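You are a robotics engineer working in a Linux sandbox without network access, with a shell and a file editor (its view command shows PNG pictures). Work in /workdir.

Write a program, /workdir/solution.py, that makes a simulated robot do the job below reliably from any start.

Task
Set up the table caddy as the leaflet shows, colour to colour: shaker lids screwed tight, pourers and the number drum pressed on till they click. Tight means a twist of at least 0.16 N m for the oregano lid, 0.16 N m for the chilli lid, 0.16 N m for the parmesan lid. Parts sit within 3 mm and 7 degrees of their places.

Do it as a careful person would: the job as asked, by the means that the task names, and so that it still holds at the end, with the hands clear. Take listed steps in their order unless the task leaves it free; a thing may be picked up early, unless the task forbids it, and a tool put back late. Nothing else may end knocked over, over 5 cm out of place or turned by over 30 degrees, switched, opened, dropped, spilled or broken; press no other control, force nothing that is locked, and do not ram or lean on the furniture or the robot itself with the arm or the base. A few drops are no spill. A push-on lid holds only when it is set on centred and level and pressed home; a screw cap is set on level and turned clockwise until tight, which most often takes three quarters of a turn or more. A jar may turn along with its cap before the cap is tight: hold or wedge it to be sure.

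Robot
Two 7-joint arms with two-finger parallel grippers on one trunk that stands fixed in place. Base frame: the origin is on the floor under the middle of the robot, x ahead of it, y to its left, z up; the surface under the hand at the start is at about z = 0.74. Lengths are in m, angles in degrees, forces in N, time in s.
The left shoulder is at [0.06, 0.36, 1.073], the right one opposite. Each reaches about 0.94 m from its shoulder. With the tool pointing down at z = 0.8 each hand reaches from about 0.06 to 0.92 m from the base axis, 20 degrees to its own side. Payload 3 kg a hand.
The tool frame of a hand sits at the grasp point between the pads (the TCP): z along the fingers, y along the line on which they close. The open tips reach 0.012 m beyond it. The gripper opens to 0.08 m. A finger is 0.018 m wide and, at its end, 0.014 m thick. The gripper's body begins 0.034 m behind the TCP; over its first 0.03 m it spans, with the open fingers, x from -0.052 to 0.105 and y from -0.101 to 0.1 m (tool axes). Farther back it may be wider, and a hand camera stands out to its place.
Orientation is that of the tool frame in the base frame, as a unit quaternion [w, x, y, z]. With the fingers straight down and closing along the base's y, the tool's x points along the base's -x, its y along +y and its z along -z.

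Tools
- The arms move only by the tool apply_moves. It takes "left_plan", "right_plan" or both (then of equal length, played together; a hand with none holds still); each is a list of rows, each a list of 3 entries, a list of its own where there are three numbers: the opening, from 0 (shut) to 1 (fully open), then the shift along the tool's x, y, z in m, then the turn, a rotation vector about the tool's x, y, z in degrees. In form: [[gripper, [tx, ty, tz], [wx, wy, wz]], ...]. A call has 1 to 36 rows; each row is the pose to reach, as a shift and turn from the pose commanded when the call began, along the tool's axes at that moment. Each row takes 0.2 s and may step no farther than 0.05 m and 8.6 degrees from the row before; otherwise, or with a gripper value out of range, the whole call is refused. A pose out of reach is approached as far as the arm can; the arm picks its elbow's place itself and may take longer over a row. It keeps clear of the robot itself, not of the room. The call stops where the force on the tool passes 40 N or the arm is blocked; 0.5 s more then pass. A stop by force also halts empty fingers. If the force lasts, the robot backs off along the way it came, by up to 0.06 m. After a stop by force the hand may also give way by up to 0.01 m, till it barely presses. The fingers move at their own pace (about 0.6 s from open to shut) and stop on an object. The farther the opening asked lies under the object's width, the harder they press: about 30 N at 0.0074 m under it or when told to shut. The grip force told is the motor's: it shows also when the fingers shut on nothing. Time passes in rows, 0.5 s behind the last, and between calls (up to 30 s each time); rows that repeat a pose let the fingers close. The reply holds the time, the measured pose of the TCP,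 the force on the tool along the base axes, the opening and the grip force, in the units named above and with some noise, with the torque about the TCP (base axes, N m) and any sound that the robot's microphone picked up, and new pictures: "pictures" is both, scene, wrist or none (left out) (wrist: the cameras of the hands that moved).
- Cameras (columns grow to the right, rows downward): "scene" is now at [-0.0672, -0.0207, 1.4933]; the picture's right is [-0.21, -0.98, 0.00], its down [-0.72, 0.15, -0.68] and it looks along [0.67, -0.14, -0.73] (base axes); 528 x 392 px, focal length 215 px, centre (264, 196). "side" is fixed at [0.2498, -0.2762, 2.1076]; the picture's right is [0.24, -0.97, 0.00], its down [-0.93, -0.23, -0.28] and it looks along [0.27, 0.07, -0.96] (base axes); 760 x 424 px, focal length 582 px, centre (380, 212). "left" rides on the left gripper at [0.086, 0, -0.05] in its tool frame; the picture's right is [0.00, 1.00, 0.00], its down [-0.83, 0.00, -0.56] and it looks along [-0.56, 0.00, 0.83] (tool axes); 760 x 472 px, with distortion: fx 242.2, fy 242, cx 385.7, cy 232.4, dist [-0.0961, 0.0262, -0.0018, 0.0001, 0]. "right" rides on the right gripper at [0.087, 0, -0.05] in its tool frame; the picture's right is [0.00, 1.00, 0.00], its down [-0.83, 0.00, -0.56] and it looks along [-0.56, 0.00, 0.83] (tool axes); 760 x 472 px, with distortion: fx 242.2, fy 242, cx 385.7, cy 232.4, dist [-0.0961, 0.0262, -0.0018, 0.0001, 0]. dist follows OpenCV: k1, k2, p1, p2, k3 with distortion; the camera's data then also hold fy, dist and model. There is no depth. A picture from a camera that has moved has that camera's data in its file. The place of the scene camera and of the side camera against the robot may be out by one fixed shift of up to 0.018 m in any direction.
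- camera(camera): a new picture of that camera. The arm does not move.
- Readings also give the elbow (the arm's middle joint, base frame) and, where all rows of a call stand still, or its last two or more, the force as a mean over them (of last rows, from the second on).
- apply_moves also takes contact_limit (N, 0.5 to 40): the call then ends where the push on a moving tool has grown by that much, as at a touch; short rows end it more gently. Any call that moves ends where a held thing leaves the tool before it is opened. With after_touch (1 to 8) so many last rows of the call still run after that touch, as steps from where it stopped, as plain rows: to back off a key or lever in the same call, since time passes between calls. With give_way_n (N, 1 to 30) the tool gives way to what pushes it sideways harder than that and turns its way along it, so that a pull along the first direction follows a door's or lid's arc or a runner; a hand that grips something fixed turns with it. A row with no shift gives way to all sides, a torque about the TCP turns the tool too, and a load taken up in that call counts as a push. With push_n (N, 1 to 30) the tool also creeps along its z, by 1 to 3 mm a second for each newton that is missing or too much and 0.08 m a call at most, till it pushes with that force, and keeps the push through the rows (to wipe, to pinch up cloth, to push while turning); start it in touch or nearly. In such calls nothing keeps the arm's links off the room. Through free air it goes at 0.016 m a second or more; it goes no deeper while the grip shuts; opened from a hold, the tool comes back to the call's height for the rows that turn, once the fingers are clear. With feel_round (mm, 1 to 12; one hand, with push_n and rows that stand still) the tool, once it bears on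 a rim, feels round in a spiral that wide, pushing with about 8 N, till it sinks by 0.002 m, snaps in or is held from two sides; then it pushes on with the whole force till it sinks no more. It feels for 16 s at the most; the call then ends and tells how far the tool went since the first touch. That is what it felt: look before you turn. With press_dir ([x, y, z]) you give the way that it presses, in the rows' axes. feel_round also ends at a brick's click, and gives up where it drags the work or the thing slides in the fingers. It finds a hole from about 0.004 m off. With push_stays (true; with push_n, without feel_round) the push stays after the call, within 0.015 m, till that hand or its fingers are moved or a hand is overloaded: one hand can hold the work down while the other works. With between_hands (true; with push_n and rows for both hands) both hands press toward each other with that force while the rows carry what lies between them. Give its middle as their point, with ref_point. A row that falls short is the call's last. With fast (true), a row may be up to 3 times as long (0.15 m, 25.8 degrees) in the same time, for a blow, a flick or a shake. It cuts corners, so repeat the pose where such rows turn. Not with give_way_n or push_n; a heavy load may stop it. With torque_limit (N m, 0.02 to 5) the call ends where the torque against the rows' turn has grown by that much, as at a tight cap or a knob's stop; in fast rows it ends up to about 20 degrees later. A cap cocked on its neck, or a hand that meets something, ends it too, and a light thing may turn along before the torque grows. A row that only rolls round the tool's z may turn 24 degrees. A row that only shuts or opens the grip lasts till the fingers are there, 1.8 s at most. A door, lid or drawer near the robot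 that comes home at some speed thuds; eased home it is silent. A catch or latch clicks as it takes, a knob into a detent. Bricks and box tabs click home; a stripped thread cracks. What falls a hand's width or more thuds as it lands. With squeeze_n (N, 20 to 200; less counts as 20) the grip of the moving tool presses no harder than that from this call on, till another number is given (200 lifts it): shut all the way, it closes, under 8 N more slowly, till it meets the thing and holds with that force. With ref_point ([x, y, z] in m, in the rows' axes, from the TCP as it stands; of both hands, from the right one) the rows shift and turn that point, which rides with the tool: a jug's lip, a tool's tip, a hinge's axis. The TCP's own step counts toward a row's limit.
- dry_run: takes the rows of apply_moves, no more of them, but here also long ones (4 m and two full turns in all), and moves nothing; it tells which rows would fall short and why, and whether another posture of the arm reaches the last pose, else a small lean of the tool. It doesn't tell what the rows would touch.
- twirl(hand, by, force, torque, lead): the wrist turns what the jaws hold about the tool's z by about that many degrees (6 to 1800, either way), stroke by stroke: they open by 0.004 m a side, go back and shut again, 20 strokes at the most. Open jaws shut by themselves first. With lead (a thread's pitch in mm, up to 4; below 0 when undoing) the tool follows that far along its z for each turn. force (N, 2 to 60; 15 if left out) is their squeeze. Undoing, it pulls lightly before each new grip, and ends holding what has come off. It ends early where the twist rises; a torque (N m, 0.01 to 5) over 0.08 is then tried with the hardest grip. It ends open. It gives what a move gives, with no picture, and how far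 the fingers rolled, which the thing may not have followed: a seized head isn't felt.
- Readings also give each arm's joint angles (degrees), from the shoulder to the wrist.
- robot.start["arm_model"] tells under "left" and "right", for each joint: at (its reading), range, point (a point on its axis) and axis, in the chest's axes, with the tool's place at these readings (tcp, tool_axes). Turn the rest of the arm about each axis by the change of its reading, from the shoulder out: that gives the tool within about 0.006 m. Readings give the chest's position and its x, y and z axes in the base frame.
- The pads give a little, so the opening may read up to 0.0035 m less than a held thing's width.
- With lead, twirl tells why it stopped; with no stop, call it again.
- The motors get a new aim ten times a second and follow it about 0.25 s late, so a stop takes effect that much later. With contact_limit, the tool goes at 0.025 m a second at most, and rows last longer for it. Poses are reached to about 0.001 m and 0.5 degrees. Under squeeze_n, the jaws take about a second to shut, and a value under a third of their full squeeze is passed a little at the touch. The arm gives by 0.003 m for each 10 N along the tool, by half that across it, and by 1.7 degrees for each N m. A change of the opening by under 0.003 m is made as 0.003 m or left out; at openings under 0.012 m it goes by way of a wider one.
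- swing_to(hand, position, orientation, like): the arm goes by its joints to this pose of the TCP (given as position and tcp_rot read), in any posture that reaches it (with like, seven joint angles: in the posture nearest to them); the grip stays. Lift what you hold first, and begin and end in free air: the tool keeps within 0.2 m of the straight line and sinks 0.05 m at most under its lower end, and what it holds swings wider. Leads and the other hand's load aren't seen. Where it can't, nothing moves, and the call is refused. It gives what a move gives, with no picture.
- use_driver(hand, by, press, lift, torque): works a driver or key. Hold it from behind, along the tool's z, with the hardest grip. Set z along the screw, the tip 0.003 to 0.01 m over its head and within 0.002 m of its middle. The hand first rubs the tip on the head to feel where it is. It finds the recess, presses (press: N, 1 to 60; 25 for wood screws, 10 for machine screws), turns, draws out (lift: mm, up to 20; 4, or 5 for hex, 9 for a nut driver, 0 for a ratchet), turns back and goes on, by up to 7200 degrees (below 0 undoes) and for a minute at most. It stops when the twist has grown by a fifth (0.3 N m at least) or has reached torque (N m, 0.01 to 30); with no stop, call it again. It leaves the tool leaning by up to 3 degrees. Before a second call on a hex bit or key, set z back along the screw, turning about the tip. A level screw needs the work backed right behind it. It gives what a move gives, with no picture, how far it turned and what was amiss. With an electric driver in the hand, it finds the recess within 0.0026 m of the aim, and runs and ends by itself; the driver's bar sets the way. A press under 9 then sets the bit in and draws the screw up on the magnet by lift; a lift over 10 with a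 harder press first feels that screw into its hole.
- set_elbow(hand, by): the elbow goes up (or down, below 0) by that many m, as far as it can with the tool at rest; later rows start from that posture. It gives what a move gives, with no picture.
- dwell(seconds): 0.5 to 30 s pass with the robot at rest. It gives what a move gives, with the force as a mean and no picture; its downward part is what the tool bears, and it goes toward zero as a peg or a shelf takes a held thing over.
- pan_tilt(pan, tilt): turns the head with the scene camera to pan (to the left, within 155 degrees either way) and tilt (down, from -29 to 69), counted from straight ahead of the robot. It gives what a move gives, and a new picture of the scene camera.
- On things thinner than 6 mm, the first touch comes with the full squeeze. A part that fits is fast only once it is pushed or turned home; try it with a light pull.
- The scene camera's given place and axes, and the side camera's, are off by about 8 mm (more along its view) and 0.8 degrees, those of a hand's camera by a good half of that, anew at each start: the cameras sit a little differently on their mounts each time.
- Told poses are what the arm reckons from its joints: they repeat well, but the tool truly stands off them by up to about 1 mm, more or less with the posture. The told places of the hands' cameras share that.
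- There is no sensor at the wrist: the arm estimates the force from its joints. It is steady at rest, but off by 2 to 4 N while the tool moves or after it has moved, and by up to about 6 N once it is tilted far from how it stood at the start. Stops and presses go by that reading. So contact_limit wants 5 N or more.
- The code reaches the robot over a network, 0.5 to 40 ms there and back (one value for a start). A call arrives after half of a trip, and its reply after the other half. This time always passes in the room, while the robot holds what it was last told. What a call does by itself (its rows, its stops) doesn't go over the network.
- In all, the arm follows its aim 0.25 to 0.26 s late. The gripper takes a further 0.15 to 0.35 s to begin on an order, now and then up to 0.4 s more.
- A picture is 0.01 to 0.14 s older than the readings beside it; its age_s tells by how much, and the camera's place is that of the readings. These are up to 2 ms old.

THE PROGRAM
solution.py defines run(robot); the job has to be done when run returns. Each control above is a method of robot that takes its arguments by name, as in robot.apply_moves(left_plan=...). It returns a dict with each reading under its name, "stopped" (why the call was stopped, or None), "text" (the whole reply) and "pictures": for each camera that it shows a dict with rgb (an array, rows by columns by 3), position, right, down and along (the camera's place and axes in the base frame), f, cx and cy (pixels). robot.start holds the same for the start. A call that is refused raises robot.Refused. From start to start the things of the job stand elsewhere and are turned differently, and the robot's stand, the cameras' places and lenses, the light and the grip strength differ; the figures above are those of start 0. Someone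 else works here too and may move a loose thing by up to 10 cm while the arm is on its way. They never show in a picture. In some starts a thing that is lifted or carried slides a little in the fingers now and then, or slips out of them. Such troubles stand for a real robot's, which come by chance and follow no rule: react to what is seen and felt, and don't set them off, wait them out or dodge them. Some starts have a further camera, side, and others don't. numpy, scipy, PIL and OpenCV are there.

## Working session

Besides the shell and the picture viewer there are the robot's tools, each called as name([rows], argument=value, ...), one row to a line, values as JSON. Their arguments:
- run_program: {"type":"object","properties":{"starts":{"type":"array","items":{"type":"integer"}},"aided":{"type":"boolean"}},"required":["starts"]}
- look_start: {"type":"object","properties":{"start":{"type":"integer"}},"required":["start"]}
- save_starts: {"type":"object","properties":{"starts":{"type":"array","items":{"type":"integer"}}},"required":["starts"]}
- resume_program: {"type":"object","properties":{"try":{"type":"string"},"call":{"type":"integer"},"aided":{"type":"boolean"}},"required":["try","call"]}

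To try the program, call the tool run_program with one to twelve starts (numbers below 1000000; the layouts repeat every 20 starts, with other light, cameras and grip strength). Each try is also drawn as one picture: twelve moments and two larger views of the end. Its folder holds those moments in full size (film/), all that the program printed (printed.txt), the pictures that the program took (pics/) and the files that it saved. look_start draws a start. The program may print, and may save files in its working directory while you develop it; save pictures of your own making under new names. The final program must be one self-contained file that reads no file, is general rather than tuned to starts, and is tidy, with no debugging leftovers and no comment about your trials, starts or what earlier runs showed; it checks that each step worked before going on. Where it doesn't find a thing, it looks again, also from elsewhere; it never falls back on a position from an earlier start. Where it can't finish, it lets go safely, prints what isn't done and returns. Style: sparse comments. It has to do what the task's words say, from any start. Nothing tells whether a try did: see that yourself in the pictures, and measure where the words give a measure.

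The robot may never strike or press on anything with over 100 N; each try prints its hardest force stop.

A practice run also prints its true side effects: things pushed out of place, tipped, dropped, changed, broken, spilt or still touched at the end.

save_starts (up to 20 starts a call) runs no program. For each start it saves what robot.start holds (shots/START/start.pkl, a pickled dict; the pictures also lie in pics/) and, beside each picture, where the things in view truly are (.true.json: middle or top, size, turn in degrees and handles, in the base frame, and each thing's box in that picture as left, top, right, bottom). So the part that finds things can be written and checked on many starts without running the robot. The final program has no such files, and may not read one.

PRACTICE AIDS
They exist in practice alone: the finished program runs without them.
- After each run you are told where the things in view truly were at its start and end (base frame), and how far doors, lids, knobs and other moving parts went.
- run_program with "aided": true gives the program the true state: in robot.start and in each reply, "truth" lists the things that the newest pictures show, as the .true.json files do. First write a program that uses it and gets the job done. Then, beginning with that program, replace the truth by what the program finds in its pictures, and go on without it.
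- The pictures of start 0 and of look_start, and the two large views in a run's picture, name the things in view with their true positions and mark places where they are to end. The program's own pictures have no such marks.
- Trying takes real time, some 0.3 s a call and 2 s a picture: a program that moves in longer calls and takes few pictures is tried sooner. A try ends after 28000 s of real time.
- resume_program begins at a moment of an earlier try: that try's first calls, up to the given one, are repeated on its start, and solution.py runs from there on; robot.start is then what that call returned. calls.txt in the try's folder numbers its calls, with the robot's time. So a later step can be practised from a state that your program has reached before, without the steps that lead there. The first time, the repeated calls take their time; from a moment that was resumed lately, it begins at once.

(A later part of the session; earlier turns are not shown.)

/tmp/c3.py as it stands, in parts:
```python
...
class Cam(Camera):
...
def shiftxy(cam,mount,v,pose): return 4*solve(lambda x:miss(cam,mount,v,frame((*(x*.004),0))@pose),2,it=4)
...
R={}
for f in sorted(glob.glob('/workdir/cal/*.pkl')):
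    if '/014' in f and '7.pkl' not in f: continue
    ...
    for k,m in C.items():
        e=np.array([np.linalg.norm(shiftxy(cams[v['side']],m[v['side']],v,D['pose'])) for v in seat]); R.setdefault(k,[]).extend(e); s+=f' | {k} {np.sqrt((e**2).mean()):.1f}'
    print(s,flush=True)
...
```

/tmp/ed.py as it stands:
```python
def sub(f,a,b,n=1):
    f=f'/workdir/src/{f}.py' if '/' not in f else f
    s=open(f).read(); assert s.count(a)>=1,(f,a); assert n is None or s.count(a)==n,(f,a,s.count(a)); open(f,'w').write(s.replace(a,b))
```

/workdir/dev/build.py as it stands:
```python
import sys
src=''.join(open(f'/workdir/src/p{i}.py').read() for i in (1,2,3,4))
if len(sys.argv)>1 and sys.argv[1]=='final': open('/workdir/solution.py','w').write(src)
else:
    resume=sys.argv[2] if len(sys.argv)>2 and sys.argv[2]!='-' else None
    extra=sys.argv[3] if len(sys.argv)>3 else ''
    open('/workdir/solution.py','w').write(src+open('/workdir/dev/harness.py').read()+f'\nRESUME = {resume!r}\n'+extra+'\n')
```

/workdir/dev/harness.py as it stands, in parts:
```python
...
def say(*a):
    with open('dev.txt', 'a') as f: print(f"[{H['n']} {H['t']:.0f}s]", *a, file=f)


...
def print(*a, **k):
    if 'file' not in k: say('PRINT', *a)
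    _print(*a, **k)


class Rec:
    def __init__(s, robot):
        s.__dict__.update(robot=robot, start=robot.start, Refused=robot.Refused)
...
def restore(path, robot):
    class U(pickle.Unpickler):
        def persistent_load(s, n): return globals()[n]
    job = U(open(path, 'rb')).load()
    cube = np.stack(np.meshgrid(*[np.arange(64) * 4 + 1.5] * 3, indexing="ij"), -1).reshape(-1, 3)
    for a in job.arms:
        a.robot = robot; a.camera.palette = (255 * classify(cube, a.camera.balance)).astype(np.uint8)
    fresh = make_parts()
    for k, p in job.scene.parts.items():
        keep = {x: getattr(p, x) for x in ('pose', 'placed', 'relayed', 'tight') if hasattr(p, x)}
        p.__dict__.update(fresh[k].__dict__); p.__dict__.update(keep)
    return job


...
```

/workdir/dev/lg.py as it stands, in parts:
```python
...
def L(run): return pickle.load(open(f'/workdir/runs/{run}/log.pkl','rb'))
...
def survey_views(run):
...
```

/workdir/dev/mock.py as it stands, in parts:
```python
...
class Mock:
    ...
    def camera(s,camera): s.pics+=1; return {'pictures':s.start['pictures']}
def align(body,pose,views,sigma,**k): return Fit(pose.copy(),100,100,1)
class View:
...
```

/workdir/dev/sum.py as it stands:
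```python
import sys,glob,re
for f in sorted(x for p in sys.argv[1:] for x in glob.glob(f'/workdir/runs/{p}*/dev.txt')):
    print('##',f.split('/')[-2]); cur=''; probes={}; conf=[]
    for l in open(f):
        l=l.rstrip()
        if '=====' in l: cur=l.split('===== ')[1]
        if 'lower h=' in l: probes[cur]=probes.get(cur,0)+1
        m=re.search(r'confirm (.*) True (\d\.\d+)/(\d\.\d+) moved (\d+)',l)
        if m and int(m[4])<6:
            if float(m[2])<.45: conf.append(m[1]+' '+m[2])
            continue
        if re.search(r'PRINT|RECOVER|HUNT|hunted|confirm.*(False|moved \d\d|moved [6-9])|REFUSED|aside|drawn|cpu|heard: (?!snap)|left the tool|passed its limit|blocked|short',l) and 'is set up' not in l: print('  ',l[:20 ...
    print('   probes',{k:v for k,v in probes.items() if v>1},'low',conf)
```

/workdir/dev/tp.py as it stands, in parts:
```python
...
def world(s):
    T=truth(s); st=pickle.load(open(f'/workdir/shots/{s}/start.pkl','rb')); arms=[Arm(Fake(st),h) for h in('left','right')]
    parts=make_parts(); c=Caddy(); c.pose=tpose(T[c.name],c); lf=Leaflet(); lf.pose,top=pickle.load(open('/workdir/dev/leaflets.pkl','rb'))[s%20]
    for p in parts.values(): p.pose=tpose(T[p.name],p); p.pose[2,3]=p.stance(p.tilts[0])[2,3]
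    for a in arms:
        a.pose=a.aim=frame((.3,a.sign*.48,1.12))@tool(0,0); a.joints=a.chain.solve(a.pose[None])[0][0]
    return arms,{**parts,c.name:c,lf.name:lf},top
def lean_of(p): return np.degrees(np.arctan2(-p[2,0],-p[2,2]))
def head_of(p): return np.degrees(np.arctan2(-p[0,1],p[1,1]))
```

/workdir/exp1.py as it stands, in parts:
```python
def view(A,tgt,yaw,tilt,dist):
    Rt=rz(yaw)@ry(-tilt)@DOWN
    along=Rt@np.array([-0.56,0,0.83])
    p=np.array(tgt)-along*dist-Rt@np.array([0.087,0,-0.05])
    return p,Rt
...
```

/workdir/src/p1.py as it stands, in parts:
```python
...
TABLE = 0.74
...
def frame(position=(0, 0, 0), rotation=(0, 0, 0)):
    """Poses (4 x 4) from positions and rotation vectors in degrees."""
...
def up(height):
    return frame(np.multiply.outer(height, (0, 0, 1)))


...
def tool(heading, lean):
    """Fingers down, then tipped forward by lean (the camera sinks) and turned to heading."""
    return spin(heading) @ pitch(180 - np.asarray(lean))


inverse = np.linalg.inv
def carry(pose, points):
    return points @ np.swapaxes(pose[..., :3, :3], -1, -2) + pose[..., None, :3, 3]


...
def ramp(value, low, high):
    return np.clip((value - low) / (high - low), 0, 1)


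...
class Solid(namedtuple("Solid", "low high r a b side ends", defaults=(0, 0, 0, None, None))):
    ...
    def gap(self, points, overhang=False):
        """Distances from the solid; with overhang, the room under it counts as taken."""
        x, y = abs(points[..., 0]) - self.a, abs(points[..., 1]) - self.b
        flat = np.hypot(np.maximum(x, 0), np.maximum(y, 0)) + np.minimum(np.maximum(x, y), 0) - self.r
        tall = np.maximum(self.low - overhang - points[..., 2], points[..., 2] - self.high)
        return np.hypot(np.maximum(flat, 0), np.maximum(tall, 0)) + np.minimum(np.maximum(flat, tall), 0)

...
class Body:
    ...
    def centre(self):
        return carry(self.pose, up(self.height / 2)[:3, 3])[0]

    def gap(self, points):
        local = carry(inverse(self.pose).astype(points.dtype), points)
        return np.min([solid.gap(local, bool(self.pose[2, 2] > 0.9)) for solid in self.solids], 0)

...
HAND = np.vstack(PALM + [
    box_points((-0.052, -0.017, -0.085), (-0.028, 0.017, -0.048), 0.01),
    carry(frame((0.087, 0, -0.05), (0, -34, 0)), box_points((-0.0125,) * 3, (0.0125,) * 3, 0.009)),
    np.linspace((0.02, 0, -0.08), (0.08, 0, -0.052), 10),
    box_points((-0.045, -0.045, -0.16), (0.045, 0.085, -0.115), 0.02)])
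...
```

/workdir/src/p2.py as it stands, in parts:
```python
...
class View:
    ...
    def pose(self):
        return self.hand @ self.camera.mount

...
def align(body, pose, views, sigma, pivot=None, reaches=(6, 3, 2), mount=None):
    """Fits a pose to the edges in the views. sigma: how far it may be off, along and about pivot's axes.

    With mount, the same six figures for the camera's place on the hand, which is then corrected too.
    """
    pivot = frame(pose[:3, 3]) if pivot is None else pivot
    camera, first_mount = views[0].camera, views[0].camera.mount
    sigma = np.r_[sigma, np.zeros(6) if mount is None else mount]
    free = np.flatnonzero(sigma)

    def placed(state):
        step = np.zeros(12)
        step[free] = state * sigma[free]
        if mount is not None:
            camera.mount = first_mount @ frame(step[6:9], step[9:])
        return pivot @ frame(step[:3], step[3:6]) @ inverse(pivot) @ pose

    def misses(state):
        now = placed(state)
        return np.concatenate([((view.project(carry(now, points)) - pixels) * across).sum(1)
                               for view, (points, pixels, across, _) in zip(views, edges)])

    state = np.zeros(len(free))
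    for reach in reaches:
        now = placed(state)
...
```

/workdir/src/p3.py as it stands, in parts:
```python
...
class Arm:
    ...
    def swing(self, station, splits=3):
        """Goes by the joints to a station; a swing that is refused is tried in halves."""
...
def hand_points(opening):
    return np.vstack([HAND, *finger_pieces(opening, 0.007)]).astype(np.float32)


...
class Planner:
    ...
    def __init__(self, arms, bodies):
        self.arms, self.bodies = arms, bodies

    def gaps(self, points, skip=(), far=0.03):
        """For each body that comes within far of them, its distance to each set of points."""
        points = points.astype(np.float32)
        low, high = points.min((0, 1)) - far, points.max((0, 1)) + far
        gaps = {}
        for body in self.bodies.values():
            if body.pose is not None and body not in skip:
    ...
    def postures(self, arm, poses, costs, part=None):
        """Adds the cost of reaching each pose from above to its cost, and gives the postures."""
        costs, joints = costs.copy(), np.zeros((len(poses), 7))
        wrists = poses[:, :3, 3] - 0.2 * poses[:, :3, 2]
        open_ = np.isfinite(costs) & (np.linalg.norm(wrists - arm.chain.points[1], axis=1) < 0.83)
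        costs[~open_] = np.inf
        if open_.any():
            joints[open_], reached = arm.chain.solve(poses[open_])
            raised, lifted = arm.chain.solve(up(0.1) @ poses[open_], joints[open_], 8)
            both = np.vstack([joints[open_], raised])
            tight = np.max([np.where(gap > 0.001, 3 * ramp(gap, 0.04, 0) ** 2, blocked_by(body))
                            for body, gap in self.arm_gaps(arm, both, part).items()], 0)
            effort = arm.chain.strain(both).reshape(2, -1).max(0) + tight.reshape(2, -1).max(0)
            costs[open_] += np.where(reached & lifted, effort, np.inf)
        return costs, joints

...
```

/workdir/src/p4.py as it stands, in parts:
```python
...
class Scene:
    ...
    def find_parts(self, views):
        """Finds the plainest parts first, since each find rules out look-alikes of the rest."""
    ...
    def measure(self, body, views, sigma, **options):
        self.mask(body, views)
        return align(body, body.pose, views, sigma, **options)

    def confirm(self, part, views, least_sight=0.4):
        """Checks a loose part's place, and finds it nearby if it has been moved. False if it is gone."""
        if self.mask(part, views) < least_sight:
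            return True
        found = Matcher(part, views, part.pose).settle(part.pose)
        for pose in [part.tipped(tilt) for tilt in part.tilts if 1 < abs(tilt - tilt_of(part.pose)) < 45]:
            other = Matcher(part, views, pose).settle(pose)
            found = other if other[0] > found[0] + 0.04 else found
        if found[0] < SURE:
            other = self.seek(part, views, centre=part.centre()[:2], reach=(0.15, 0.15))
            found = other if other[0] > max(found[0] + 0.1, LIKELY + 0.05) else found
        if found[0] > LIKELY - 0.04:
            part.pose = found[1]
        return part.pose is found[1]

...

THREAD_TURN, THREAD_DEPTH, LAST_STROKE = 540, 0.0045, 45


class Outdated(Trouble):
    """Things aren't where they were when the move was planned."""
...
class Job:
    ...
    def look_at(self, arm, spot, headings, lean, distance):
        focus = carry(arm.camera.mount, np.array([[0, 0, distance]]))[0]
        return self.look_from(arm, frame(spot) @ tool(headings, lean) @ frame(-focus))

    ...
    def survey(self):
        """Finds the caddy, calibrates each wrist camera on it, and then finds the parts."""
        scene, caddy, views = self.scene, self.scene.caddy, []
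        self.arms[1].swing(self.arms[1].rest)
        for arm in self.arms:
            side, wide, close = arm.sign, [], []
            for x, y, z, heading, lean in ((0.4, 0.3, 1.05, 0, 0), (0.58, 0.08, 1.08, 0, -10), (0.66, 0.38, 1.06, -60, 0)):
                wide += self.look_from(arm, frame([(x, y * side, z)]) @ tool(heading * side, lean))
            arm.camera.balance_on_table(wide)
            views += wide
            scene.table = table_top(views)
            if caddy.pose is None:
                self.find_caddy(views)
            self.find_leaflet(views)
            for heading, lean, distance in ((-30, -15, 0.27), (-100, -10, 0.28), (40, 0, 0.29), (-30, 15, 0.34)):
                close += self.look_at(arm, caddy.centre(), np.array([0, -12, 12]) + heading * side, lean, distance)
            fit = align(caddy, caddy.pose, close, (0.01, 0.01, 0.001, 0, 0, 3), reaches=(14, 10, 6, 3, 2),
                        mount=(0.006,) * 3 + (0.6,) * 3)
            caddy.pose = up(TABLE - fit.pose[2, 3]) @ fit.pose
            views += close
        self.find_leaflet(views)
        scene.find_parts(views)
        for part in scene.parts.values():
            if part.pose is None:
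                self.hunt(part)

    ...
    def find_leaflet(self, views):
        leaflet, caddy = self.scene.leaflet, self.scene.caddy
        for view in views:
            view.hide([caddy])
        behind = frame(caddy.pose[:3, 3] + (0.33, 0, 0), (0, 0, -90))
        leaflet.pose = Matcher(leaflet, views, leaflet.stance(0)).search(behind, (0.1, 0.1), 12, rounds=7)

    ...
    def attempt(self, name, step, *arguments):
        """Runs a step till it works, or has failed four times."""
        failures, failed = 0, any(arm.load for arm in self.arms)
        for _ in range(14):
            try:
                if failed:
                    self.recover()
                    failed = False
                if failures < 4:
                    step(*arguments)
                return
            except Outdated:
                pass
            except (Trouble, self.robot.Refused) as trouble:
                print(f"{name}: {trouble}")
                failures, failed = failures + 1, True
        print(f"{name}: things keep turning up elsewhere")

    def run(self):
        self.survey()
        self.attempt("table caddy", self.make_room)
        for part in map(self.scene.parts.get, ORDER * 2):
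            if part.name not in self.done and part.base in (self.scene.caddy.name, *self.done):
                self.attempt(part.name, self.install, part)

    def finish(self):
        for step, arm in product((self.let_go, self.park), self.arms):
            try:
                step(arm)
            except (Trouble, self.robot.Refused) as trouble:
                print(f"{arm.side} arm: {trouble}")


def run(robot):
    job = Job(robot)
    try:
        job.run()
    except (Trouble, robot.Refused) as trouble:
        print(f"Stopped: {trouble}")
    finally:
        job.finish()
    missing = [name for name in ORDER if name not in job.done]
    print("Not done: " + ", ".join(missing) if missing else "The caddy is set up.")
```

```bash
cd /workdir; cat > /tmp/e1.py <<'E'
exec(open('/tmp/ed.py').read())
sub('p2','''    With mount, the same six figures for the camera's place on the hand, which is then corrected too.
    """
    pivot = frame(pose[:3, 3]) if pivot is None else pivot
    camera, first_mount = views[0].camera, views[0].camera.mount
    sigma = np.r_[sigma, np.zeros(6) if mount is None else mount]
    free = np.flatnonzero(sigma)

    def placed(state):
        step = np.zeros(12)
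        step[free] = state * sigma[free]
        if mount is not None:
            camera.mount = first_mount @ frame(step[6:9], step[9:])
        return pivot @ frame(step[:3], step[3:6]) @ inverse(pivot) @ pose
''','''    With mount, the same six figures for the cameras' places on the hands, which are then corrected too.
    """
    pivot = frame(pose[:3, 3]) if pivot is None else pivot
    mounts = {view.camera: view.camera.mount for view in views if mount}
    sigma = np.array([sigma] + [mount] * len(mounts), float)
    free = np.flatnonzero(sigma)

    def placed(state):
        steps = np.zeros(sigma.shape)
        steps.flat[free] = state * sigma.flat[free]
        change, *slips = frame(steps[:, :3], steps[:, 3:])
        for (camera, first), slip in zip(mounts.items(), slips):
            camera.mount = first @ slip
        return pivot @ change @ inverse(pivot) @ pose
''')
sub('p4','''    def confirm(self, part''','''    def calibrate(self, views, reaches):
        """Corrects the cameras' places on the hands, and the caddy's pose, so that all views of it agree."""
        self.caddy.pose = self.measure(self.caddy, views, (0.01, 0.01, 0, 0, 0, 3), reaches=reaches,
                                       mount=(0.006,) * 3 + (0.6,) * 3).pose

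    def confirm(self, part''')
sub('p4','''        """Finds the caddy, calibrates each wrist camera on it, and then finds the parts."""
        scene, caddy, views = self.scene, self.scene.caddy, []
        self.arms[1].swing(self.arms[1].rest)
        for arm in self.arms:
            side, wide, close = arm.sign, [], []
            for x, y, z, heading, lean in ((0.4, 0.3, 1.05, 0, 0), (0.58, 0.08, 1.08, 0, -10), (0.66, 0.38, 1.06, -60, 0)):
                wide +=''','''        """Finds the caddy, calibrates the wrist cameras on it, and then finds the parts."""
        scene, caddy, views = self.scene, self.scene.caddy, []
        self.arms[1].swing(self.arms[1].rest)
        for arm in self.arms:
            side, wide = arm.sign, []
            for x, y, z, heading, lean in WIDE_LOOKS:
                wide +=''')
sub('p4','''            for heading, lean, distance in ((-30, -15, 0.27), (-100, -10, 0.28), (40, 0, 0.29), (-30, 15, 0.34)):
                close += self.look_at(arm, caddy.centre(), np.array([0, -12, 12]) + heading * side, lean, distance)
            fit = align(caddy, caddy.pose, close, (0.01, 0.01, 0.001, 0, 0, 3), reaches=(14, 10, 6, 3, 2),
                        mount=(0.006,) * 3 + (0.6,) * 3)
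            caddy.pose = up(TABLE - fit.pose[2, 3]) @ fit.pose
            views += close
        self.find_leaflet(views)
        scene.find_parts(views)
''','''            for heading, lean, distance in CADDY_LOOKS:
                views += self.look_at(arm, caddy.centre(), np.array([0, -12, 12]) + heading * side, lean, distance)
            scene.calibrate(views, (14, 10, 6, 3, 2))
        self.find_leaflet(views)
        scene.find_parts(views)
        scene.calibrate(views, (4, 2, 2))
''')
sub('p4','''THREAD_TURN, THREAD_DEPTH, LAST_STROKE = 540, 0.0045, 45
''','''THREAD_TURN, THREAD_DEPTH, LAST_STROKE = 540, 0.0045, 45
WIDE_LOOKS = (0.4, 0.3, 1.05, 0, 0), (0.58, 0.08, 1.08, 0, -10), (0.66, 0.38, 1.06, -60, 0)  # x, y, z, heading, lean
CADDY_LOOKS = (-30, -15, 0.27), (-100, -10, 0.28), (40, 0, 0.29), (-30, 15, 0.34), (-50, 45, 0.38)  # ... distance
''')
E
python3 /tmp/e1.py; cat > /tmp/c4.py <<'E'
src=open('/tmp/c3.py').read(); exec(src[:src.index('R={}')])
R={}
for f in sorted(glob.glob('/workdir/cal/*.pkl'))[int(sys.argv[1])::2]:
    if '/014' in f: continue
    run=f.split('/')[-1][:-4]; D=pickle.load(open(f,'rb')); cams={h:Cam(c) for h,c in D['cams'].items()}
    seat=[v for v in D['views'] if v['phase'][:4]=='seat' and len(v['edges'][0])>100]
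    views,sc,_=survey_views(run); ks=[k for k in L(run)['looks'] if k['phase']=='']; cs={k['side']:v.camera for k,v in zip(ks,views)}
    for h,c in cs.items(): c.mount=cams[h].told0.copy()
    n=sum(k['side']=='right' for k in ks); sc.caddy.pose=[k for k in ks if k['poses']['table caddy'] is not None][0]['poses']['table caddy']
    t=time.time(); C={'survey':{h:c.survey for h,c in cams.items()}}
    sc.calibrate(views[:n],(14,10,6,3,2)); sc.calibrate(views,(14,10,6,3,2)); C['first']={h:c.mount.copy() for h,c in cs.items()}
    first=[k for k in L(run)['looks'] if k['phase']!=''][0]
    for k,p in sc.parts.items(): p.pose=first['poses'][k]
    sc.calibrate(views,(4,2,2)); C['second']={h:c.mount.copy() for h,c in cs.items()}
    sc.calibrate(views,(2,2,2)); C['third']={h:c.mount.copy() for h,c in cs.items()}
    s=f'{run} {time.time()-t:.1f}s'; p=D['pose'].copy(); p[2,3]=TABLE
    for k,m in C.items():
        e=np.array([np.linalg.norm(shiftxy(cams[v['side']],m[v['side']],v,p)) for v in seat]); R.setdefault(k,[]).extend(e); s+=f' | {k} {np.sqrt((e**2).mean()):.1f}'
    print(s,flush=True)
for k,e in R.items(): print(k,np.sqrt(np.mean(np.square(e))).round(2),np.percentile(e,[50,90,97,100]).round(2))
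E
python3 /tmp/c4.py 0 > /tmp/o1 & python3 /tmp/c4.py 1 > /tmp/o2; wait; cat /tmp/o1 /tmp/o2
```

```text
015_start13 1.3s | survey 1.4 | first 1.7 | second 1.7 | third 1.7
015_start2 1.3s | survey 0.8 | first 0.6 | second 0.6 | third 0.6
015_start9 1.3s | survey 1.0 | first 0.7 | second 0.7 | third 0.7
017_start2 1.3s | survey 0.5 | first 0.7 | second 0.7 | third 0.7
017_start8 1.3s | survey 0.5 | first 0.5 | second 0.6 | third 0.6
020_start21 1.3s | survey 1.8 | first 0.9 | second 0.9 | third 0.9
020_start25 1.3s | survey 0.5 | first 0.5 | second 0.5 | third 0.5
020_start29 1.3s | survey 0.6 | first 0.4 | second 0.4 | third 0.4
survey 1.09 [0.6  1.95 2.4  3.18]
first 0.9 [0.56 1.42 2.03 2.63]
second 0.92 [0.57 1.42 2.14 2.63]
third 0.92 [0.57 1.42 2.14 2.63]
015_start0 1.3s | survey 1.3 | first 0.6 | second 0.5 | third 0.5
015_start17 1.4s | survey 1.1 | first 0.5 | second 0.5 | third 0.5
015_start4 1.5s | survey 1.2 | first 0.9 | second 0.9 | third 0.9
017_start0 1.3s | survey 0.9 | first 0.5 | second 0.5 | third 0.5
017_start4 1.4s | survey 1.6 | first 0.9 | second 0.9 | third 0.9
017_start9 1.4s | survey 0.7 | first 0.5 | second 0.5 | third 0.5
020_start23 1.3s | survey 0.9 | first 0.4 | second 0.4 | third 0.4
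020_start26 1.4s | survey 1.7 | first 1.1 | second 1.1 | third 1.1
survey 1.17 [0.76 1.64 2.9  3.76]
first 0.69 [0.47 1.03 1.5  2.3 ]
second 0.69 [0.46 1.03 1.55 2.25]
third 0.69 [0.46 1.01 1.55 2.25]
```

```bash
cd /workdir; cat > /tmp/e1.py <<'E'
exec(open('/tmp/ed.py').read())
sub('p4','''        scene.calibrate(views, (4, 2, 2))
''','')
sub('p4','scene.calibrate(views, (14, 10, 6, 3, 2))','scene.calibrate(views)')
sub('p4','def calibrate(self, views, reaches):','def calibrate(self, views):')
sub('p4','(0.01, 0.01, 0, 0, 0, 3), reaches=reaches,','(0.01, 0.01, 0, 0, 0, 3), reaches=(14, 10, 6, 3, 2),')
sub('p4','except (Trouble, self.robot.Refused) as trouble:','except Exception as trouble:',2)
sub('p4','''    except (Trouble, robot.Refused) as trouble:
        print(f"Stopped: {trouble}")
    finally:
        job.finish()
''','''    except Exception as trouble:
        print(f"Stopped: {trouble}")
    job.finish()
''')
sub('/workdir/dev/harness.py','''    if 'file' not in k: say('PRINT', *a)
''','''    if 'file' not in k:
        say('PRINT', *a)
        import sys
        e = sys.exc_info()[1]
        if e is not None and not isinstance(e, Trouble): say('TRACEBACK', traceback.format_exc())
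''')
sub('/workdir/dev/harness.py',"('pose', 'placed', 'relayed', 'tight')","('pose', 'placed', 'relayed', 'tight', 'faint')")
sub('/workdir/dev/sum.py',"PRINT|RECOVER","TRACEBACK|PRINT|RECOVER")
sub('/workdir/dev/mock.py',"def align(","Scene.calibrate=lambda *a: None\ndef align(")
E
python3 /tmp/e1.py; (python3 dev/mock.py 0 1 2 3 4 5 6 7 8 9 > /tmp/o1 2>&1 & python3 dev/mock.py 10 11 12 13 14 15 16 17 18 19 > /tmp/o2 2>&1; wait); cat /tmp/o1 /tmp/o2
```

```text
0 missing [] 524s calls 344 pics 76 picks 14 worst (0.007199999876320362, 'chilli shaker', 'oregano shaker') cpu 8
1 missing [] 536s calls 357 pics 80 picks 15 worst (0.006300000008195639, 'chilli lid', 'oregano lid') cpu 9
2 missing [] 534s calls 358 pics 80 picks 15 worst (0.007199999876320362, 'chilli shaker', 'oregano shaker') cpu 12
3 missing [] 525s calls 351 pics 76 picks 14 worst (0.0024999999441206455, 'napkin bundle', 'vinegar pourer') cpu 10
4 missing [] 534s calls 355 pics 76 picks 14 worst (0.00430000014603138, 'oil pourer', 'parmesan shaker') cpu 10
5 missing [] 524s calls 349 pics 76 picks 14 worst (0.00430000014603138, 'parmesan shaker', 'chilli shaker') cpu 12
6 missing [] 539s calls 355 pics 76 picks 14 worst (0.007199999876320362, 'chilli shaker', 'oregano shaker') cpu 9
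7 missing [] 520s calls 348 pics 76 picks 14 worst (0.007300000172108412, 'chilli shaker', 'oregano shaker') cpu 11
8 missing [] 561s calls 375 pics 80 picks 15 worst (0.0, 'vinegar pourer', 'table caddy') cpu 10
9 missing [] 548s calls 367 pics 80 picks 15 worst (0.007300000172108412, 'chilli shaker', 'oregano shaker') cpu 9
10 missing [] 539s calls 360 pics 80 picks 15 worst (0.0024999999441206455, 'napkin bundle', 'vinegar pourer') cpu 9
  caddy moved [ -0.044   0.      0.     -0.      0.    -12.   ]
11 missing [] 597s calls 398 pics 86 picks 16 worst (0.00570000009611249, 'chilli lid', 'number drum') cpu 21
12 missing [] 533s calls 354 pics 76 picks 14 worst (0.0024999999441206455, 'parmesan shaker', 'chilli shaker') cpu 10
13 missing [] 547s calls 363 pics 80 picks 15 worst (0.007300000172108412, 'chilli shaker', 'oregano shaker') cpu 12
14 missing [] 537s calls 357 pics 76 picks 14 worst (0.0044999998062849045, 'parmesan shaker', 'chilli shaker') cpu 9
15 missing [] 551s calls 365 pics 80 picks 15 worst (0.0044999998062849045, 'parmesan shaker', 'chilli shaker') cpu 12
  caddy moved [ -0.044  -0.     -0.     -0.     -0.    -24.   ]
16 missing [] 669s calls 453 pics 98 picks 19 worst (0.0024999999441206455, 'parmesan shaker', 'chilli shaker') cpu 28
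17 missing [] 536s calls 355 pics 76 picks 14 worst (0.0024999999441206455, 'napkin bundle', 'vinegar pourer') cpu 9
18 missing [] 535s calls 355 pics 80 picks 15 worst (0.007199999876320362, 'chilli shaker', 'oregano shaker') cpu 12
19 missing [] 528s calls 350 pics 76 picks 14 worst (0.007199999876320362, 'chilli shaker', 'oregano shaker') cpu 10
```

```bash
cd /workdir; cat > /tmp/m8.py <<'E'
__name__='x'
exec(open('/workdir/dev/mock.py').read())
S=8
M=Mock(pickle.load(open(f'/workdir/shots/{S}/start.pkl','rb'))); M.cur=None; M.picks=0
oa=Mock.apply_moves
def am(s,**k):
    w=s.worst; r=oa(s,**k)
    if s.worst[0]<w[0] and s.worst[0]<.003:
        import traceback; a=s.a['left' if 'left_plan' in k else 'right']; print(s.worst,a.pose[:3,3],lean_of(a.pose),head_of(a.pose),a.width,[f.name for f in traceback.extract_stack()][-6:])
    return r
Mock.apply_moves=am
op=Job.pick
def pk(j,p,pl): print(p.name,pl.cost,p.pose[:3,3],lean_of(pl.start.pose),lean_of(pl.end.pose),pl.end.pose[:3,3]); op(j,p,pl)
Job.pick=pk
j=M.job=Job(M); j.run(); print(j.scene.caddy.pose)
E
python3 /tmp/m8.py 2>&1 | head -30
```

```text
oil cruet 0.4304260372094668 [0.575 0.179 0.74 ] 20.00000000000001 20.00000000000001 [0.598 0.048 0.871]
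vinegar cruet 0.45020438584168576 [0.694 0.019 0.74 ] 20.00000000000001 20.00000000000001 [ 0.598 -0.148  0.871]
oil pourer 1.955808564771206 [0.475 0.15  0.755] -24.999999999999982 65.0 [0.599 0.046 0.876]
napkin bundle 0.5783115456545884 [ 0.492 -0.312  0.74 ] 7.016709298534876e-15 7.016709298534876e-15 [ 0.478 -0.38   0.815]
vinegar pourer 6.457613895632616 [ 0.559 -0.232  0.755] -24.999999999999982 65.0 [ 0.599 -0.147  0.876]
(0.0, 'vinegar pourer', 'table caddy') [ 0.548 -0.23   0.757] -24.999999999999982 172.0 0.044 ['pk', 'pick', 'pick', 'move', 'follow', 'am']
napkin bundle 5.410674304272866 [ 0.47 -0.38  0.74] -30.00000000000001 -30.00000000000001 [ 0.606 -0.074  0.823]
number post 4.556723522427321 [0.405 0.066 0.75 ] -24.999999999999982 65.0 [ 0.549 -0.05   0.866]
number drum 0.6429873484940655 [0.586 0.263 0.74 ] 9.999999999999995 9.999999999999995 [ 0.556 -0.05   0.904]
oregano shaker 1.3589464603517012 [0.334 0.264 0.74 ] 20.00000000000001 20.00000000000001 [0.502 0.048 0.81 ]
chilli shaker 2.518178109445359 [0.667 0.267 0.74 ] 29.999999999999996 29.999999999999996 [ 0.502 -0.017  0.816]
parmesan shaker 2.419133822460924 [ 0.413 -0.221  0.74 ] 29.999999999999996 29.999999999999996 [ 0.502 -0.083  0.816]
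oregano lid 2.1126081114330644 [ 0.332 -0.34   0.74 ] 25.000000000000004 25.000000000000004 [0.502 0.048 0.834]
chilli lid 2.0129248510888775 [ 0.344 -0.129  0.74 ] 25.000000000000004 25.000000000000004 [ 0.502 -0.017  0.834]
parmesan lid 3.160275828689721 [ 0.687 -0.141  0.74 ] 25.000000000000004 25.000000000000004 [ 0.502 -0.083  0.834]
toothpick dispenser 0.40393892671893483 [ 0.599 -0.4    0.74 ] 9.999999999999995 9.999999999999995 [ 0.502 -0.148  0.802]
[[ 0.    1.    0.    0.55]
 [-1.    0.    0.   -0.05]
 [ 0.    0.    1.    0.74]
 [ 0.    0.    0.    1.  ]]
```

```bash
cd /workdir; cat > /tmp/m9.py <<'E'
exec(open('/workdir/dev/tp.py').read())
arms,B,top=world(8); c=B['table caddy']; p=B['vinegar pourer']
print(p.pose, c.pose)
pose=frame((0.548,-0.23,0.757))@tool(172,-25)
pts=carry(pose,hand_points(.044)); g=c.gap(pts); k=g.argmin(); print(g[k],pts[k],hand_points(.044)[k],k,len(HAND))
E
python3 /tmp/m9.py; grep -A12 "===== vinegar pourer" runs/017_start8/dev.txt | cut -c1-200 | head -40
```

```text
[[-0.    -0.139 -0.99   0.559]
 [ 0.    -0.99   0.139 -0.232]
 [-1.     0.     0.     0.755]
 [ 0.     0.     0.     1.   ]] [[ 0.    1.    0.    0.55]
 [-1.    0.    0.   -0.05]
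 [ 0.    0.    1.    0.74]
 [ 0.    0.    0.    1.  ]]
0.0003378983419590996 [ 0.54  -0.185  0.766] [-0.009 -0.043 -0.014] 1081 892
[90 128s] ===== vinegar pourer
[90 128s]  aside napkin bundle
[90 128s]  pick napkin bundle right cost 0.8 lean 0>0 head 14>-0
[93 134s]    confirm napkin bundle True 0.79/0.79 moved 1 [-0.1  1.1  0.5] tilt 0.0/0
[96 136s]    confirm napkin bundle True 0.78/0.78 moved 0 [-0.   0.9  0.5] tilt 0.0/0
[99 141s]   closed w=0.0278 [-0.   0.  -0.5] tilt 0.0/0
[100 141s]   grasp [-0.4  0.3 -0.5] tilt 0.1/0 seen 0.58/155 [-2.   0.1  3.2  0.  -0.3  0. ]
[100 141s]   set down
[103 144s]    load 0.56/156 [ 0.  -0.  -0.1 -0.  -0.2  0. ] [-0.8  0.  -0.4] tilt 0.3/0
[105 147s]   lower h=0.1 stop dev [-0.1 -0. ] F [ 2.3 -0.8  2.3] true off x -85.0 y -251.0 z 0.783 tilt 0
[107 149s] ===== vinegar pourer
[107 149s]  pick vinegar pourer left cost 5.8 lean -25>65 head 172>-130
[112 158s]    confirm vinegar pourer True 0.77/0.77 moved 1 [0.  0.3 0. ] tilt 90.0/90
[115 161s]    confirm vinegar pourer True 0.58/0.58 moved 1 [ 1.  -0.6  0. ] tilt 90.0/90
[118 166s]   closed w=0.029 [ 0.8 -0.3  0. ] tilt 90.0/90
[119 166s]   grasp [ 0.8  0.  -0. ] tilt 90.1/90 seen 0.78/32 [-2.   0.   1.4  0.  -1.9  0. ]
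[122 170s]    load 0.58/31 [-0.2 -0.   0.1 -0.   0.2  0. ] [ 0.5  0.8 -1.7] tilt 0.1/0
[122 170s]    load 0.58/31 [-0.2 -0.   0.1  0.   0.2  0. ] [ 0.5  0.8 -1.7] tilt 0.1/0
[122 170s]    caddy 0.00/0 moved [0. 0. 0.] [-0.6  0.4 -0.6] tilt 0.0/0
[124 171s]    load 0.65/31 [-0.2 -0.   0.1  0.   0.3 -0. ] [ 0.2 -0.  -1.8] tilt 0.2/0
[124 171s]    caddy 0.99/83 moved [ 0.5  0.  -0.3] [-0.1  0.4 -0.9] tilt 0.0/0
[124 171s]    cruet 0.12/60 moved [-0.  0.  0.] [-0.6  1.7 -0.9] tilt 0.0/0
[126 174s]   lower h=0.6 stop dev [ 0.6 -0.5] F [-0.9  1.4 -1.5] true off x 0.8 y -0.6 z 0.892 tilt 0
```

```bash
cd /workdir; cat > /tmp/e1.py <<'E'
exec(open('/tmp/ed.py').read())
sub('p3','''        self.arms, self.bodies = arms, bodies

''','''        self.arms, self.bodies = arms, bodies
        self.mishaps = []

    def note_mishap(self):
        """Makes later plans shy of the hands' present poses."""
        self.mishaps += [(arm, arm.pose) for arm in self.arms]

''')
sub('p3','''        wrists = poses[:, :3, 3] - 0.2 * poses[:, :3, 2]
''','''        for unlucky, pose in self.mishaps:
            if unlucky is arm:
                costs += 5 * ramp(np.linalg.norm((poses - pose) * (1, 1, 1, 6), axis=(1, 2)), 0.9, 0.3)
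        wrists = poses[:, :3, 3] - 0.2 * poses[:, :3, 2]
''')
sub('p4','''                print(f"{name}: {trouble}")
                failures''','''                print(f"{name}: {trouble}")
                self.planner.note_mishap()
                failures''')
E
python3 /tmp/e1.py; python3 dev/mock.py 3; python3 dev/build.py dev
```

```text
3 missing [] 525s calls 351 pics 76 picks 14 worst (0.0024999999441206455, 'napkin bundle', 'vinegar pourer') cpu 9
```

run_program(starts=[29,25,27,30,32,33], aided=true)

```text
start 29: the program ran to its end; ended at 678 s after 462 calls; force stops 0; side effects: none; picture: runs/021_start29/film.png
truly, at the start (base frame, m): table caddy middle [0.674, 0.044, 0.753], turned -178.0 degrees; oil cruet middle [0.729, 0.208, 0.805], turned 73.0 degrees; vinegar cruet middle [0.819, -0.145, 0.805], turned -151.0 degrees; oregano shaker middle [0.466, -0.054, 0.778], turned -110.0 degrees; chilli shaker middle [0.677, 0.442, 0.778], turned -51.0 degrees; parmesan shaker middle [0.562, 0.295, 0.778], turned 33.0 degrees; toothpick dispenser middle [0.736, -0.152, 0.776], turned -113.0 degrees; napkin bundle middle [0.681, -0.135, 0.782], turned -87.0 degrees; number post middle [0.465, 0.097, 0.75], turned 74.0 degrees; oil pourer middle [0.484, 0.236, 0.755], turned -114.0 degrees; vinegar pourer middle [0.504, -0.224, 0.755], turned 119.0 degrees; oregano lid middle [0.458, -0.142, 0.748], turned 68.0 degrees; chilli lid middle [0.733, -0.233, 0.748], turned -18.0 degrees; parmesan lid middle [0.659, -0.233, 0.748], turned -180.0 degrees; number drum middle [0.445, 0.339, 0.76], turned 41.0 degrees
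truly, at the end (base frame, m): table caddy middle [0.679, 0.042, 0.753], turned -178.0 degrees; oil cruet middle [0.779, -0.003, 0.813], turned 75.0 degrees; vinegar cruet middle [0.582, -0.009, 0.813], turned -139.0 degrees; oregano shaker middle [0.776, 0.094, 0.786], turned -131.0 degrees; chilli shaker middle [0.711, 0.092, 0.786], turned -82.0 degrees; parmesan shaker middle [0.645, 0.09, 0.786], turned 2.0 degrees; toothpick dispenser middle [0.579, 0.087, 0.784], turned -90.0 degrees; napkin bundle middle [0.681, -0.015, 0.79], turned 2.0 degrees; number post middle [0.679, 0.036, 0.819], turned -88.0 degrees; oil pourer middle [0.779, -0.003, 0.891], turned 91.0 degrees; vinegar pourer middle [0.582, -0.009, 0.891], turned -58.0 degrees; oregano lid middle [0.776, 0.094, 0.821], turned -93.0 degrees; chilli lid middle [0.711, 0.092, 0.821], turned -69.0 degrees; parmesan lid middle [0.645, 0.09, 0.821], turned -90.0 degrees; number drum middle [0.679, 0.036, 0.898], turned 34.0 degrees
The caddy is set up.

start 25: the program ran to its end; ended at 725 s after 491 calls; force stops 0; side effects: none; picture: runs/021_start25/film.png
truly, at the start (base frame, m): table caddy middle [0.6, -0.1, 0.753], turned -90.0 degrees; oil cruet middle [0.411, 0.092, 0.805], turned 127.0 degrees; vinegar cruet middle [0.738, -0.119, 0.805], turned 178.0 degrees; oregano shaker middle [0.608, 0.201, 0.778], turned -86.0 degrees; chilli shaker middle [0.69, 0.121, 0.778], turned -55.0 degrees; parmesan shaker middle [0.479, 0.237, 0.778], turned -146.0 degrees; toothpick dispenser middle [0.445, -0.213, 0.776], turned -156.0 degrees; napkin bundle middle [0.564, -0.374, 0.782], turned 123.0 degrees; number post middle [0.469, -0.068, 0.75], turned 99.0 degrees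; oil pourer middle [0.612, 0.096, 0.755], turned 50.0 degrees; vinegar pourer middle [0.464, -0.396, 0.755], turned 157.0 degrees; oregano lid middle [0.727, -0.378, 0.748], turned -16.0 degrees; chilli lid middle [0.828, -0.453, 0.748], turned 55.0 degrees; parmesan lid middle [0.73, -0.302, 0.748], turned 13.0 degrees; number drum middle [0.407, -0.021, 0.76], turned 101.0 degrees
truly, at the end (base frame, m): table caddy middle [0.602, -0.101, 0.753], turned -90.0 degrees; oil cruet middle [0.651, -0.003, 0.813], turned 107.0 degrees; vinegar cruet middle [0.65, -0.199, 0.813], turned 168.0 degrees; oregano shaker middle [0.553, -0.002, 0.786], turned -167.0 degrees; chilli shaker middle [0.555, -0.069, 0.786], turned -152.0 degrees; parmesan shaker middle [0.555, -0.134, 0.786], turned 105.0 degrees; toothpick dispenser middle [0.553, -0.2, 0.784], turned 154.0 degrees; napkin bundle middle [0.656, -0.101, 0.79], turned 90.0 degrees; number post middle [0.608, -0.101, 0.819], turned 0.0 degrees; oil pourer middle [0.651, -0.003, 0.891], turned 70.0 degrees; vinegar pourer middle [0.65, -0.199, 0.891], turned -90.0 degrees; oregano lid middle [0.553, -0.002, 0.821], turned 102.0 degrees; chilli lid middle [0.555, -0.069, 0.821], turned 99.0 degrees; parmesan lid middle [0.555, -0.134, 0.821], turned 105.0 degrees; number drum middle [0.608, -0.101, 0.898], turned 82.0 degrees
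The caddy is set up.

start 27: the program ran to its end; ended at 658 s after 458 calls; force stops 0; side effects: none; picture: runs/021_start27/film.png
truly, at the start (base frame, m): table caddy middle [0.666, -0.04, 0.753], turned -90.0 degrees; oil cruet middle [0.671, 0.193, 0.805], turned 138.0 degrees; vinegar cruet middle [0.819, -0.145, 0.805], turned -149.0 degrees; oregano shaker middle [0.783, 0.349, 0.778], turned -129.0 degrees; chilli shaker middle [0.584, 0.231, 0.778], turned 132.0 degrees; parmesan shaker middle [0.572, 0.142, 0.778], turned 19.0 degrees; toothpick dispenser middle [0.525, -0.195, 0.776], turned 87.0 degrees; napkin bundle middle [0.782, -0.284, 0.782], turned -49.0 degrees; number post middle [0.535, -0.025, 0.75], turned 107.0 degrees; oil pourer middle [0.641, 0.356, 0.755], turned 89.0 degrees; vinegar pourer middle [0.476, -0.264, 0.755], turned 103.0 degrees; oregano lid middle [0.585, -0.401, 0.748], turned 13.0 degrees; chilli lid middle [0.413, 0.024, 0.748], turned 95.0 degrees; parmesan lid middle [0.682, -0.263, 0.748], turned 175.0 degrees; number drum middle [0.485, 0.253, 0.76], turned -16.0 degrees
truly, at the end (base frame, m): table caddy middle [0.668, -0.04, 0.753], turned -90.0 degrees; oil cruet middle [0.717, 0.058, 0.813], turned 138.0 degrees; vinegar cruet middle [0.717, -0.137, 0.813], turned -149.0 degrees; oregano shaker middle [0.62, 0.059, 0.786], turned 172.0 degrees; chilli shaker middle [0.62, -0.007, 0.786], turned 88.0 degrees; parmesan shaker middle [0.619, -0.073, 0.786], turned -57.0 degrees; toothpick dispenser middle [0.62, -0.138, 0.784], turned 87.0 degrees; napkin bundle middle [0.723, -0.039, 0.79], turned -90.0 degrees; number post middle [0.674, -0.039, 0.819], turned 0.0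 degrees; oil pourer middle [0.717, 0.058, 0.891], turned 90.0 degrees; vinegar pourer middle [0.717, -0.137, 0.891], turned 18.0 degrees; oregano lid middle [0.62, 0.059, 0.821], turned -167.0 degrees; chilli lid middle [0.62, -0.007, 0.821], turned -50.0 degrees; parmesan lid middle [0.619, -0.073, 0.821], turned -51.0 degrees; number drum middle [0.674, -0.039, 0.898], turned -46.0 degrees
The caddy is set up.

start 30: the program ran to its end; ended at 744 s after 521 calls; force stops 0; side effects: none; picture: runs/021_start30/film.png
truly, at the start (base frame, m): table caddy middle [0.661, 0.035, 0.753], turned -107.0 degrees; oil cruet middle [0.804, 0.417, 0.805], turned 160.0 degrees; vinegar cruet middle [0.746, -0.203, 0.805], turned 148.0 degrees; oregano shaker middle [0.458, -0.091, 0.778], turned -115.0 degrees; chilli shaker middle [0.585, 0.295, 0.778], turned -44.0 degrees; parmesan shaker middle [0.743, 0.239, 0.778], turned 98.0 degrees; toothpick dispenser middle [0.73, -0.326, 0.776], turned 108.0 degrees; napkin bundle middle [0.622, -0.208, 0.782], turned 82.0 degrees; number post middle [0.497, 0.154, 0.75], turned 74.0 degrees; oil pourer middle [0.666, 0.401, 0.755], turned -96.0 degrees; vinegar pourer middle [0.559, -0.315, 0.755], turned -46.0 degrees; oregano lid middle [0.482, -0.243, 0.748], turned -168.0 degrees; chilli lid middle [0.369, -0.195, 0.748], turned 11.0 degrees; parmesan lid middle [0.41, 0.18, 0.748], turned 44.0 degrees; number drum middle [0.502, 0.341, 0.76], turned -130.0 degrees
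truly, at the end (base frame, m): table caddy middle [0.664, 0.036, 0.753], turned -107.0 degrees; oil cruet middle [0.739, 0.116, 0.813], turned 133.0 degrees; vinegar cruet middle [0.681, -0.072, 0.813], turned 161.0 degrees; oregano shaker middle [0.648, 0.144, 0.786], turned -176.0 degrees; chilli shaker middle [0.627, 0.083, 0.786], turned -74.0 degrees; parmesan shaker middle [0.607, 0.02, 0.786], turned 83.0 degrees; toothpick dispenser middle [0.674, -0.2, 0.756], turned -6.0 degrees; napkin bundle middle [0.718, 0.02, 0.79], turned 73.0 degrees; number post middle [0.67, 0.034, 0.819], turned -17.0 degrees; oil pourer middle [0.739, 0.116, 0.891], turned 34.0 degrees; vinegar pourer middle [0.681, -0.072, 0.891], turned -58.0 degrees; oregano lid middle [0.648, 0.144, 0.821], turned -43.0 degrees; chilli lid middle [0.627, 0.083, 0.821], turned -167.0 degrees; parmesan lid middle [0.607, 0.02, 0.821], turned 118.0 degrees; number drum middle [0.67, 0.034, 0.898], turned -157.0 degrees
toothpick dispenser: the right arm was held up: stopped (right hand): the held thing left the tool; the commanded pose is now the measured one
toothpick dispenser: no way to take it to its place
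toothpick dispenser: no way to take it to its place
toothpick dispenser: no way to take it to its place
toothpick dispenser: no way to take it to its place
toothpick dispenser: no way to take it to its place
toothpick dispenser: no way to take it to its place
toothpick dispenser: no way to take it to its place
Not done: toothpick dispenser

start 32: the program ran to its end; ended at 688 s after 474 calls; force stops 0; side effects: none; picture: runs/021_start32/film.png
truly, at the start (base frame, m): table caddy middle [0.55, 0.05, 0.753], turned -90.0 degrees; oil cruet middle [0.746, 0.278, 0.805], turned 28.0 degrees; vinegar cruet middle [0.712, -0.073, 0.805], turned -147.0 degrees; oregano shaker middle [0.539, 0.25, 0.778], turned -113.0 degrees; chilli shaker middle [0.69, 0.191, 0.778], turned 108.0 degrees; parmesan shaker middle [0.711, 0.051, 0.778], turned 24.0 degrees; toothpick dispenser middle [0.414, -0.146, 0.776], turned -14.0 degrees; napkin bundle middle [0.503, -0.165, 0.782], turned 77.0 degrees; number post middle [0.38, 0.128, 0.75], turned 69.0 degrees; oil pourer middle [0.548, 0.387, 0.755], turned 176.0 degrees; vinegar pourer middle [0.711, -0.153, 0.755], turned -135.0 degrees; oregano lid middle [0.656, -0.328, 0.748], turned -99.0 degrees; chilli lid middle [0.349, -0.246, 0.748], turned 133.0 degrees; parmesan lid middle [0.602, -0.172, 0.748], turned -162.0 degrees; number drum middle [0.661, 0.3, 0.76], turned 27.0 degrees; leaflet middle [0.872, -0.002, 0.873], turned -86.0 degrees
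truly, at the end (base frame, m): table caddy middle [0.552, 0.051, 0.753], turned -90.0 degrees; oil cruet middle [0.601, 0.149, 0.813], turned 18.0 degrees; vinegar cruet middle [0.599, -0.048, 0.813], turned -147.0 degrees; oregano shaker middle [0.504, 0.15, 0.786], turned -154.0 degrees; chilli shaker middle [0.504, 0.085, 0.786], turned 158.0 degrees; parmesan shaker middle [0.504, 0.019, 0.786], turned 49.0 degrees; toothpick dispenser middle [0.504, -0.048, 0.784], turned 6.0 degrees; napkin bundle middle [0.609, 0.05, 0.79], turned 90.0 degrees; number post middle [0.558, 0.05, 0.819], turned -1.0 degrees; oil pourer middle [0.601, 0.149, 0.891], turned 90.0 degrees; vinegar pourer middle [0.599, -0.048, 0.891], turned -61.0 degrees; oregano lid middle [0.504, 0.15, 0.821], turned 80.0 degrees; chilli lid middle [0.504, 0.085, 0.821], turned -58.0 degrees; parmesan lid middle [0.504, 0.019, 0.821], turned -16.0 degrees; number drum middle [0.558, 0.05, 0.898], turned -4.0 degrees
The caddy is set up.

start 33: the program ran to its end; ended at 718 s after 492 calls; force stops 0; side effects: none; picture: runs/021_start33/film.png
truly, at the start (base frame, m): table caddy middle [0.595, -0.018, 0.753], turned -163.0 degrees; oil cruet middle [0.578, 0.208, 0.805], turned -126.0 degrees; vinegar cruet middle [0.354, -0.31, 0.805], turned -106.0 degrees; oregano shaker middle [0.397, 0.33, 0.778], turned 83.0 degrees; chilli shaker middle [0.554, 0.368, 0.778], turned 66.0 degrees; parmesan shaker middle [0.481, 0.203, 0.778], turned 79.0 degrees; toothpick dispenser middle [0.398, -0.057, 0.776], turned 77.0 degrees; napkin bundle middle [0.47, -0.252, 0.782], turned -30.0 degrees; number post middle [0.405, 0.071, 0.75], turned 91.0 degrees; oil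 pourer middle [0.666, 0.167, 0.755], turned -128.0 degrees; vinegar pourer middle [0.732, -0.219, 0.755], turned 145.0 degrees; oregano lid middle [0.485, -0.437, 0.748], turned -57.0 degrees; chilli lid middle [0.625, -0.264, 0.748], turned 178.0 degrees; parmesan lid middle [0.378, -0.17, 0.748], turned 175.0 degrees; number drum middle [0.347, 0.145, 0.76], turned -125.0 degrees
truly, at the end (base frame, m): table caddy middle [0.598, -0.02, 0.753], turned -164.0 degrees; oil cruet middle [0.705, -0.038, 0.813], turned -151.0 degrees; vinegar cruet middle [0.517, -0.094, 0.813], turned -120.0 degrees; oregano shaker middle [0.679, 0.054, 0.786], turned 78.0 degrees; chilli shaker middle [0.616, 0.037, 0.786], turned -18.0 degrees; parmesan shaker middle [0.553, 0.018, 0.786], turned 97.0 degrees; toothpick dispenser middle [0.489, -0.001, 0.784], turned 93.0 degrees; napkin bundle middle [0.613, -0.074, 0.79], turned 16.0 degrees; number post middle [0.6, -0.026, 0.819], turned -74.0 degrees; oil pourer middle [0.705, -0.038, 0.891], turned 76.0 degrees; vinegar pourer middle [0.517, -0.094, 0.891], turned -23.0 degrees; oregano lid middle [0.679, 0.054, 0.821], turned 147.0 degrees; chilli lid middle [0.616, 0.037, 0.821], turned -36.0 degrees; parmesan lid middle [0.553, 0.018, 0.821], turned 123.0 degrees; number drum middle [0.6, -0.026, 0.898], turned -149.0 degrees
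The caddy is set up.
```

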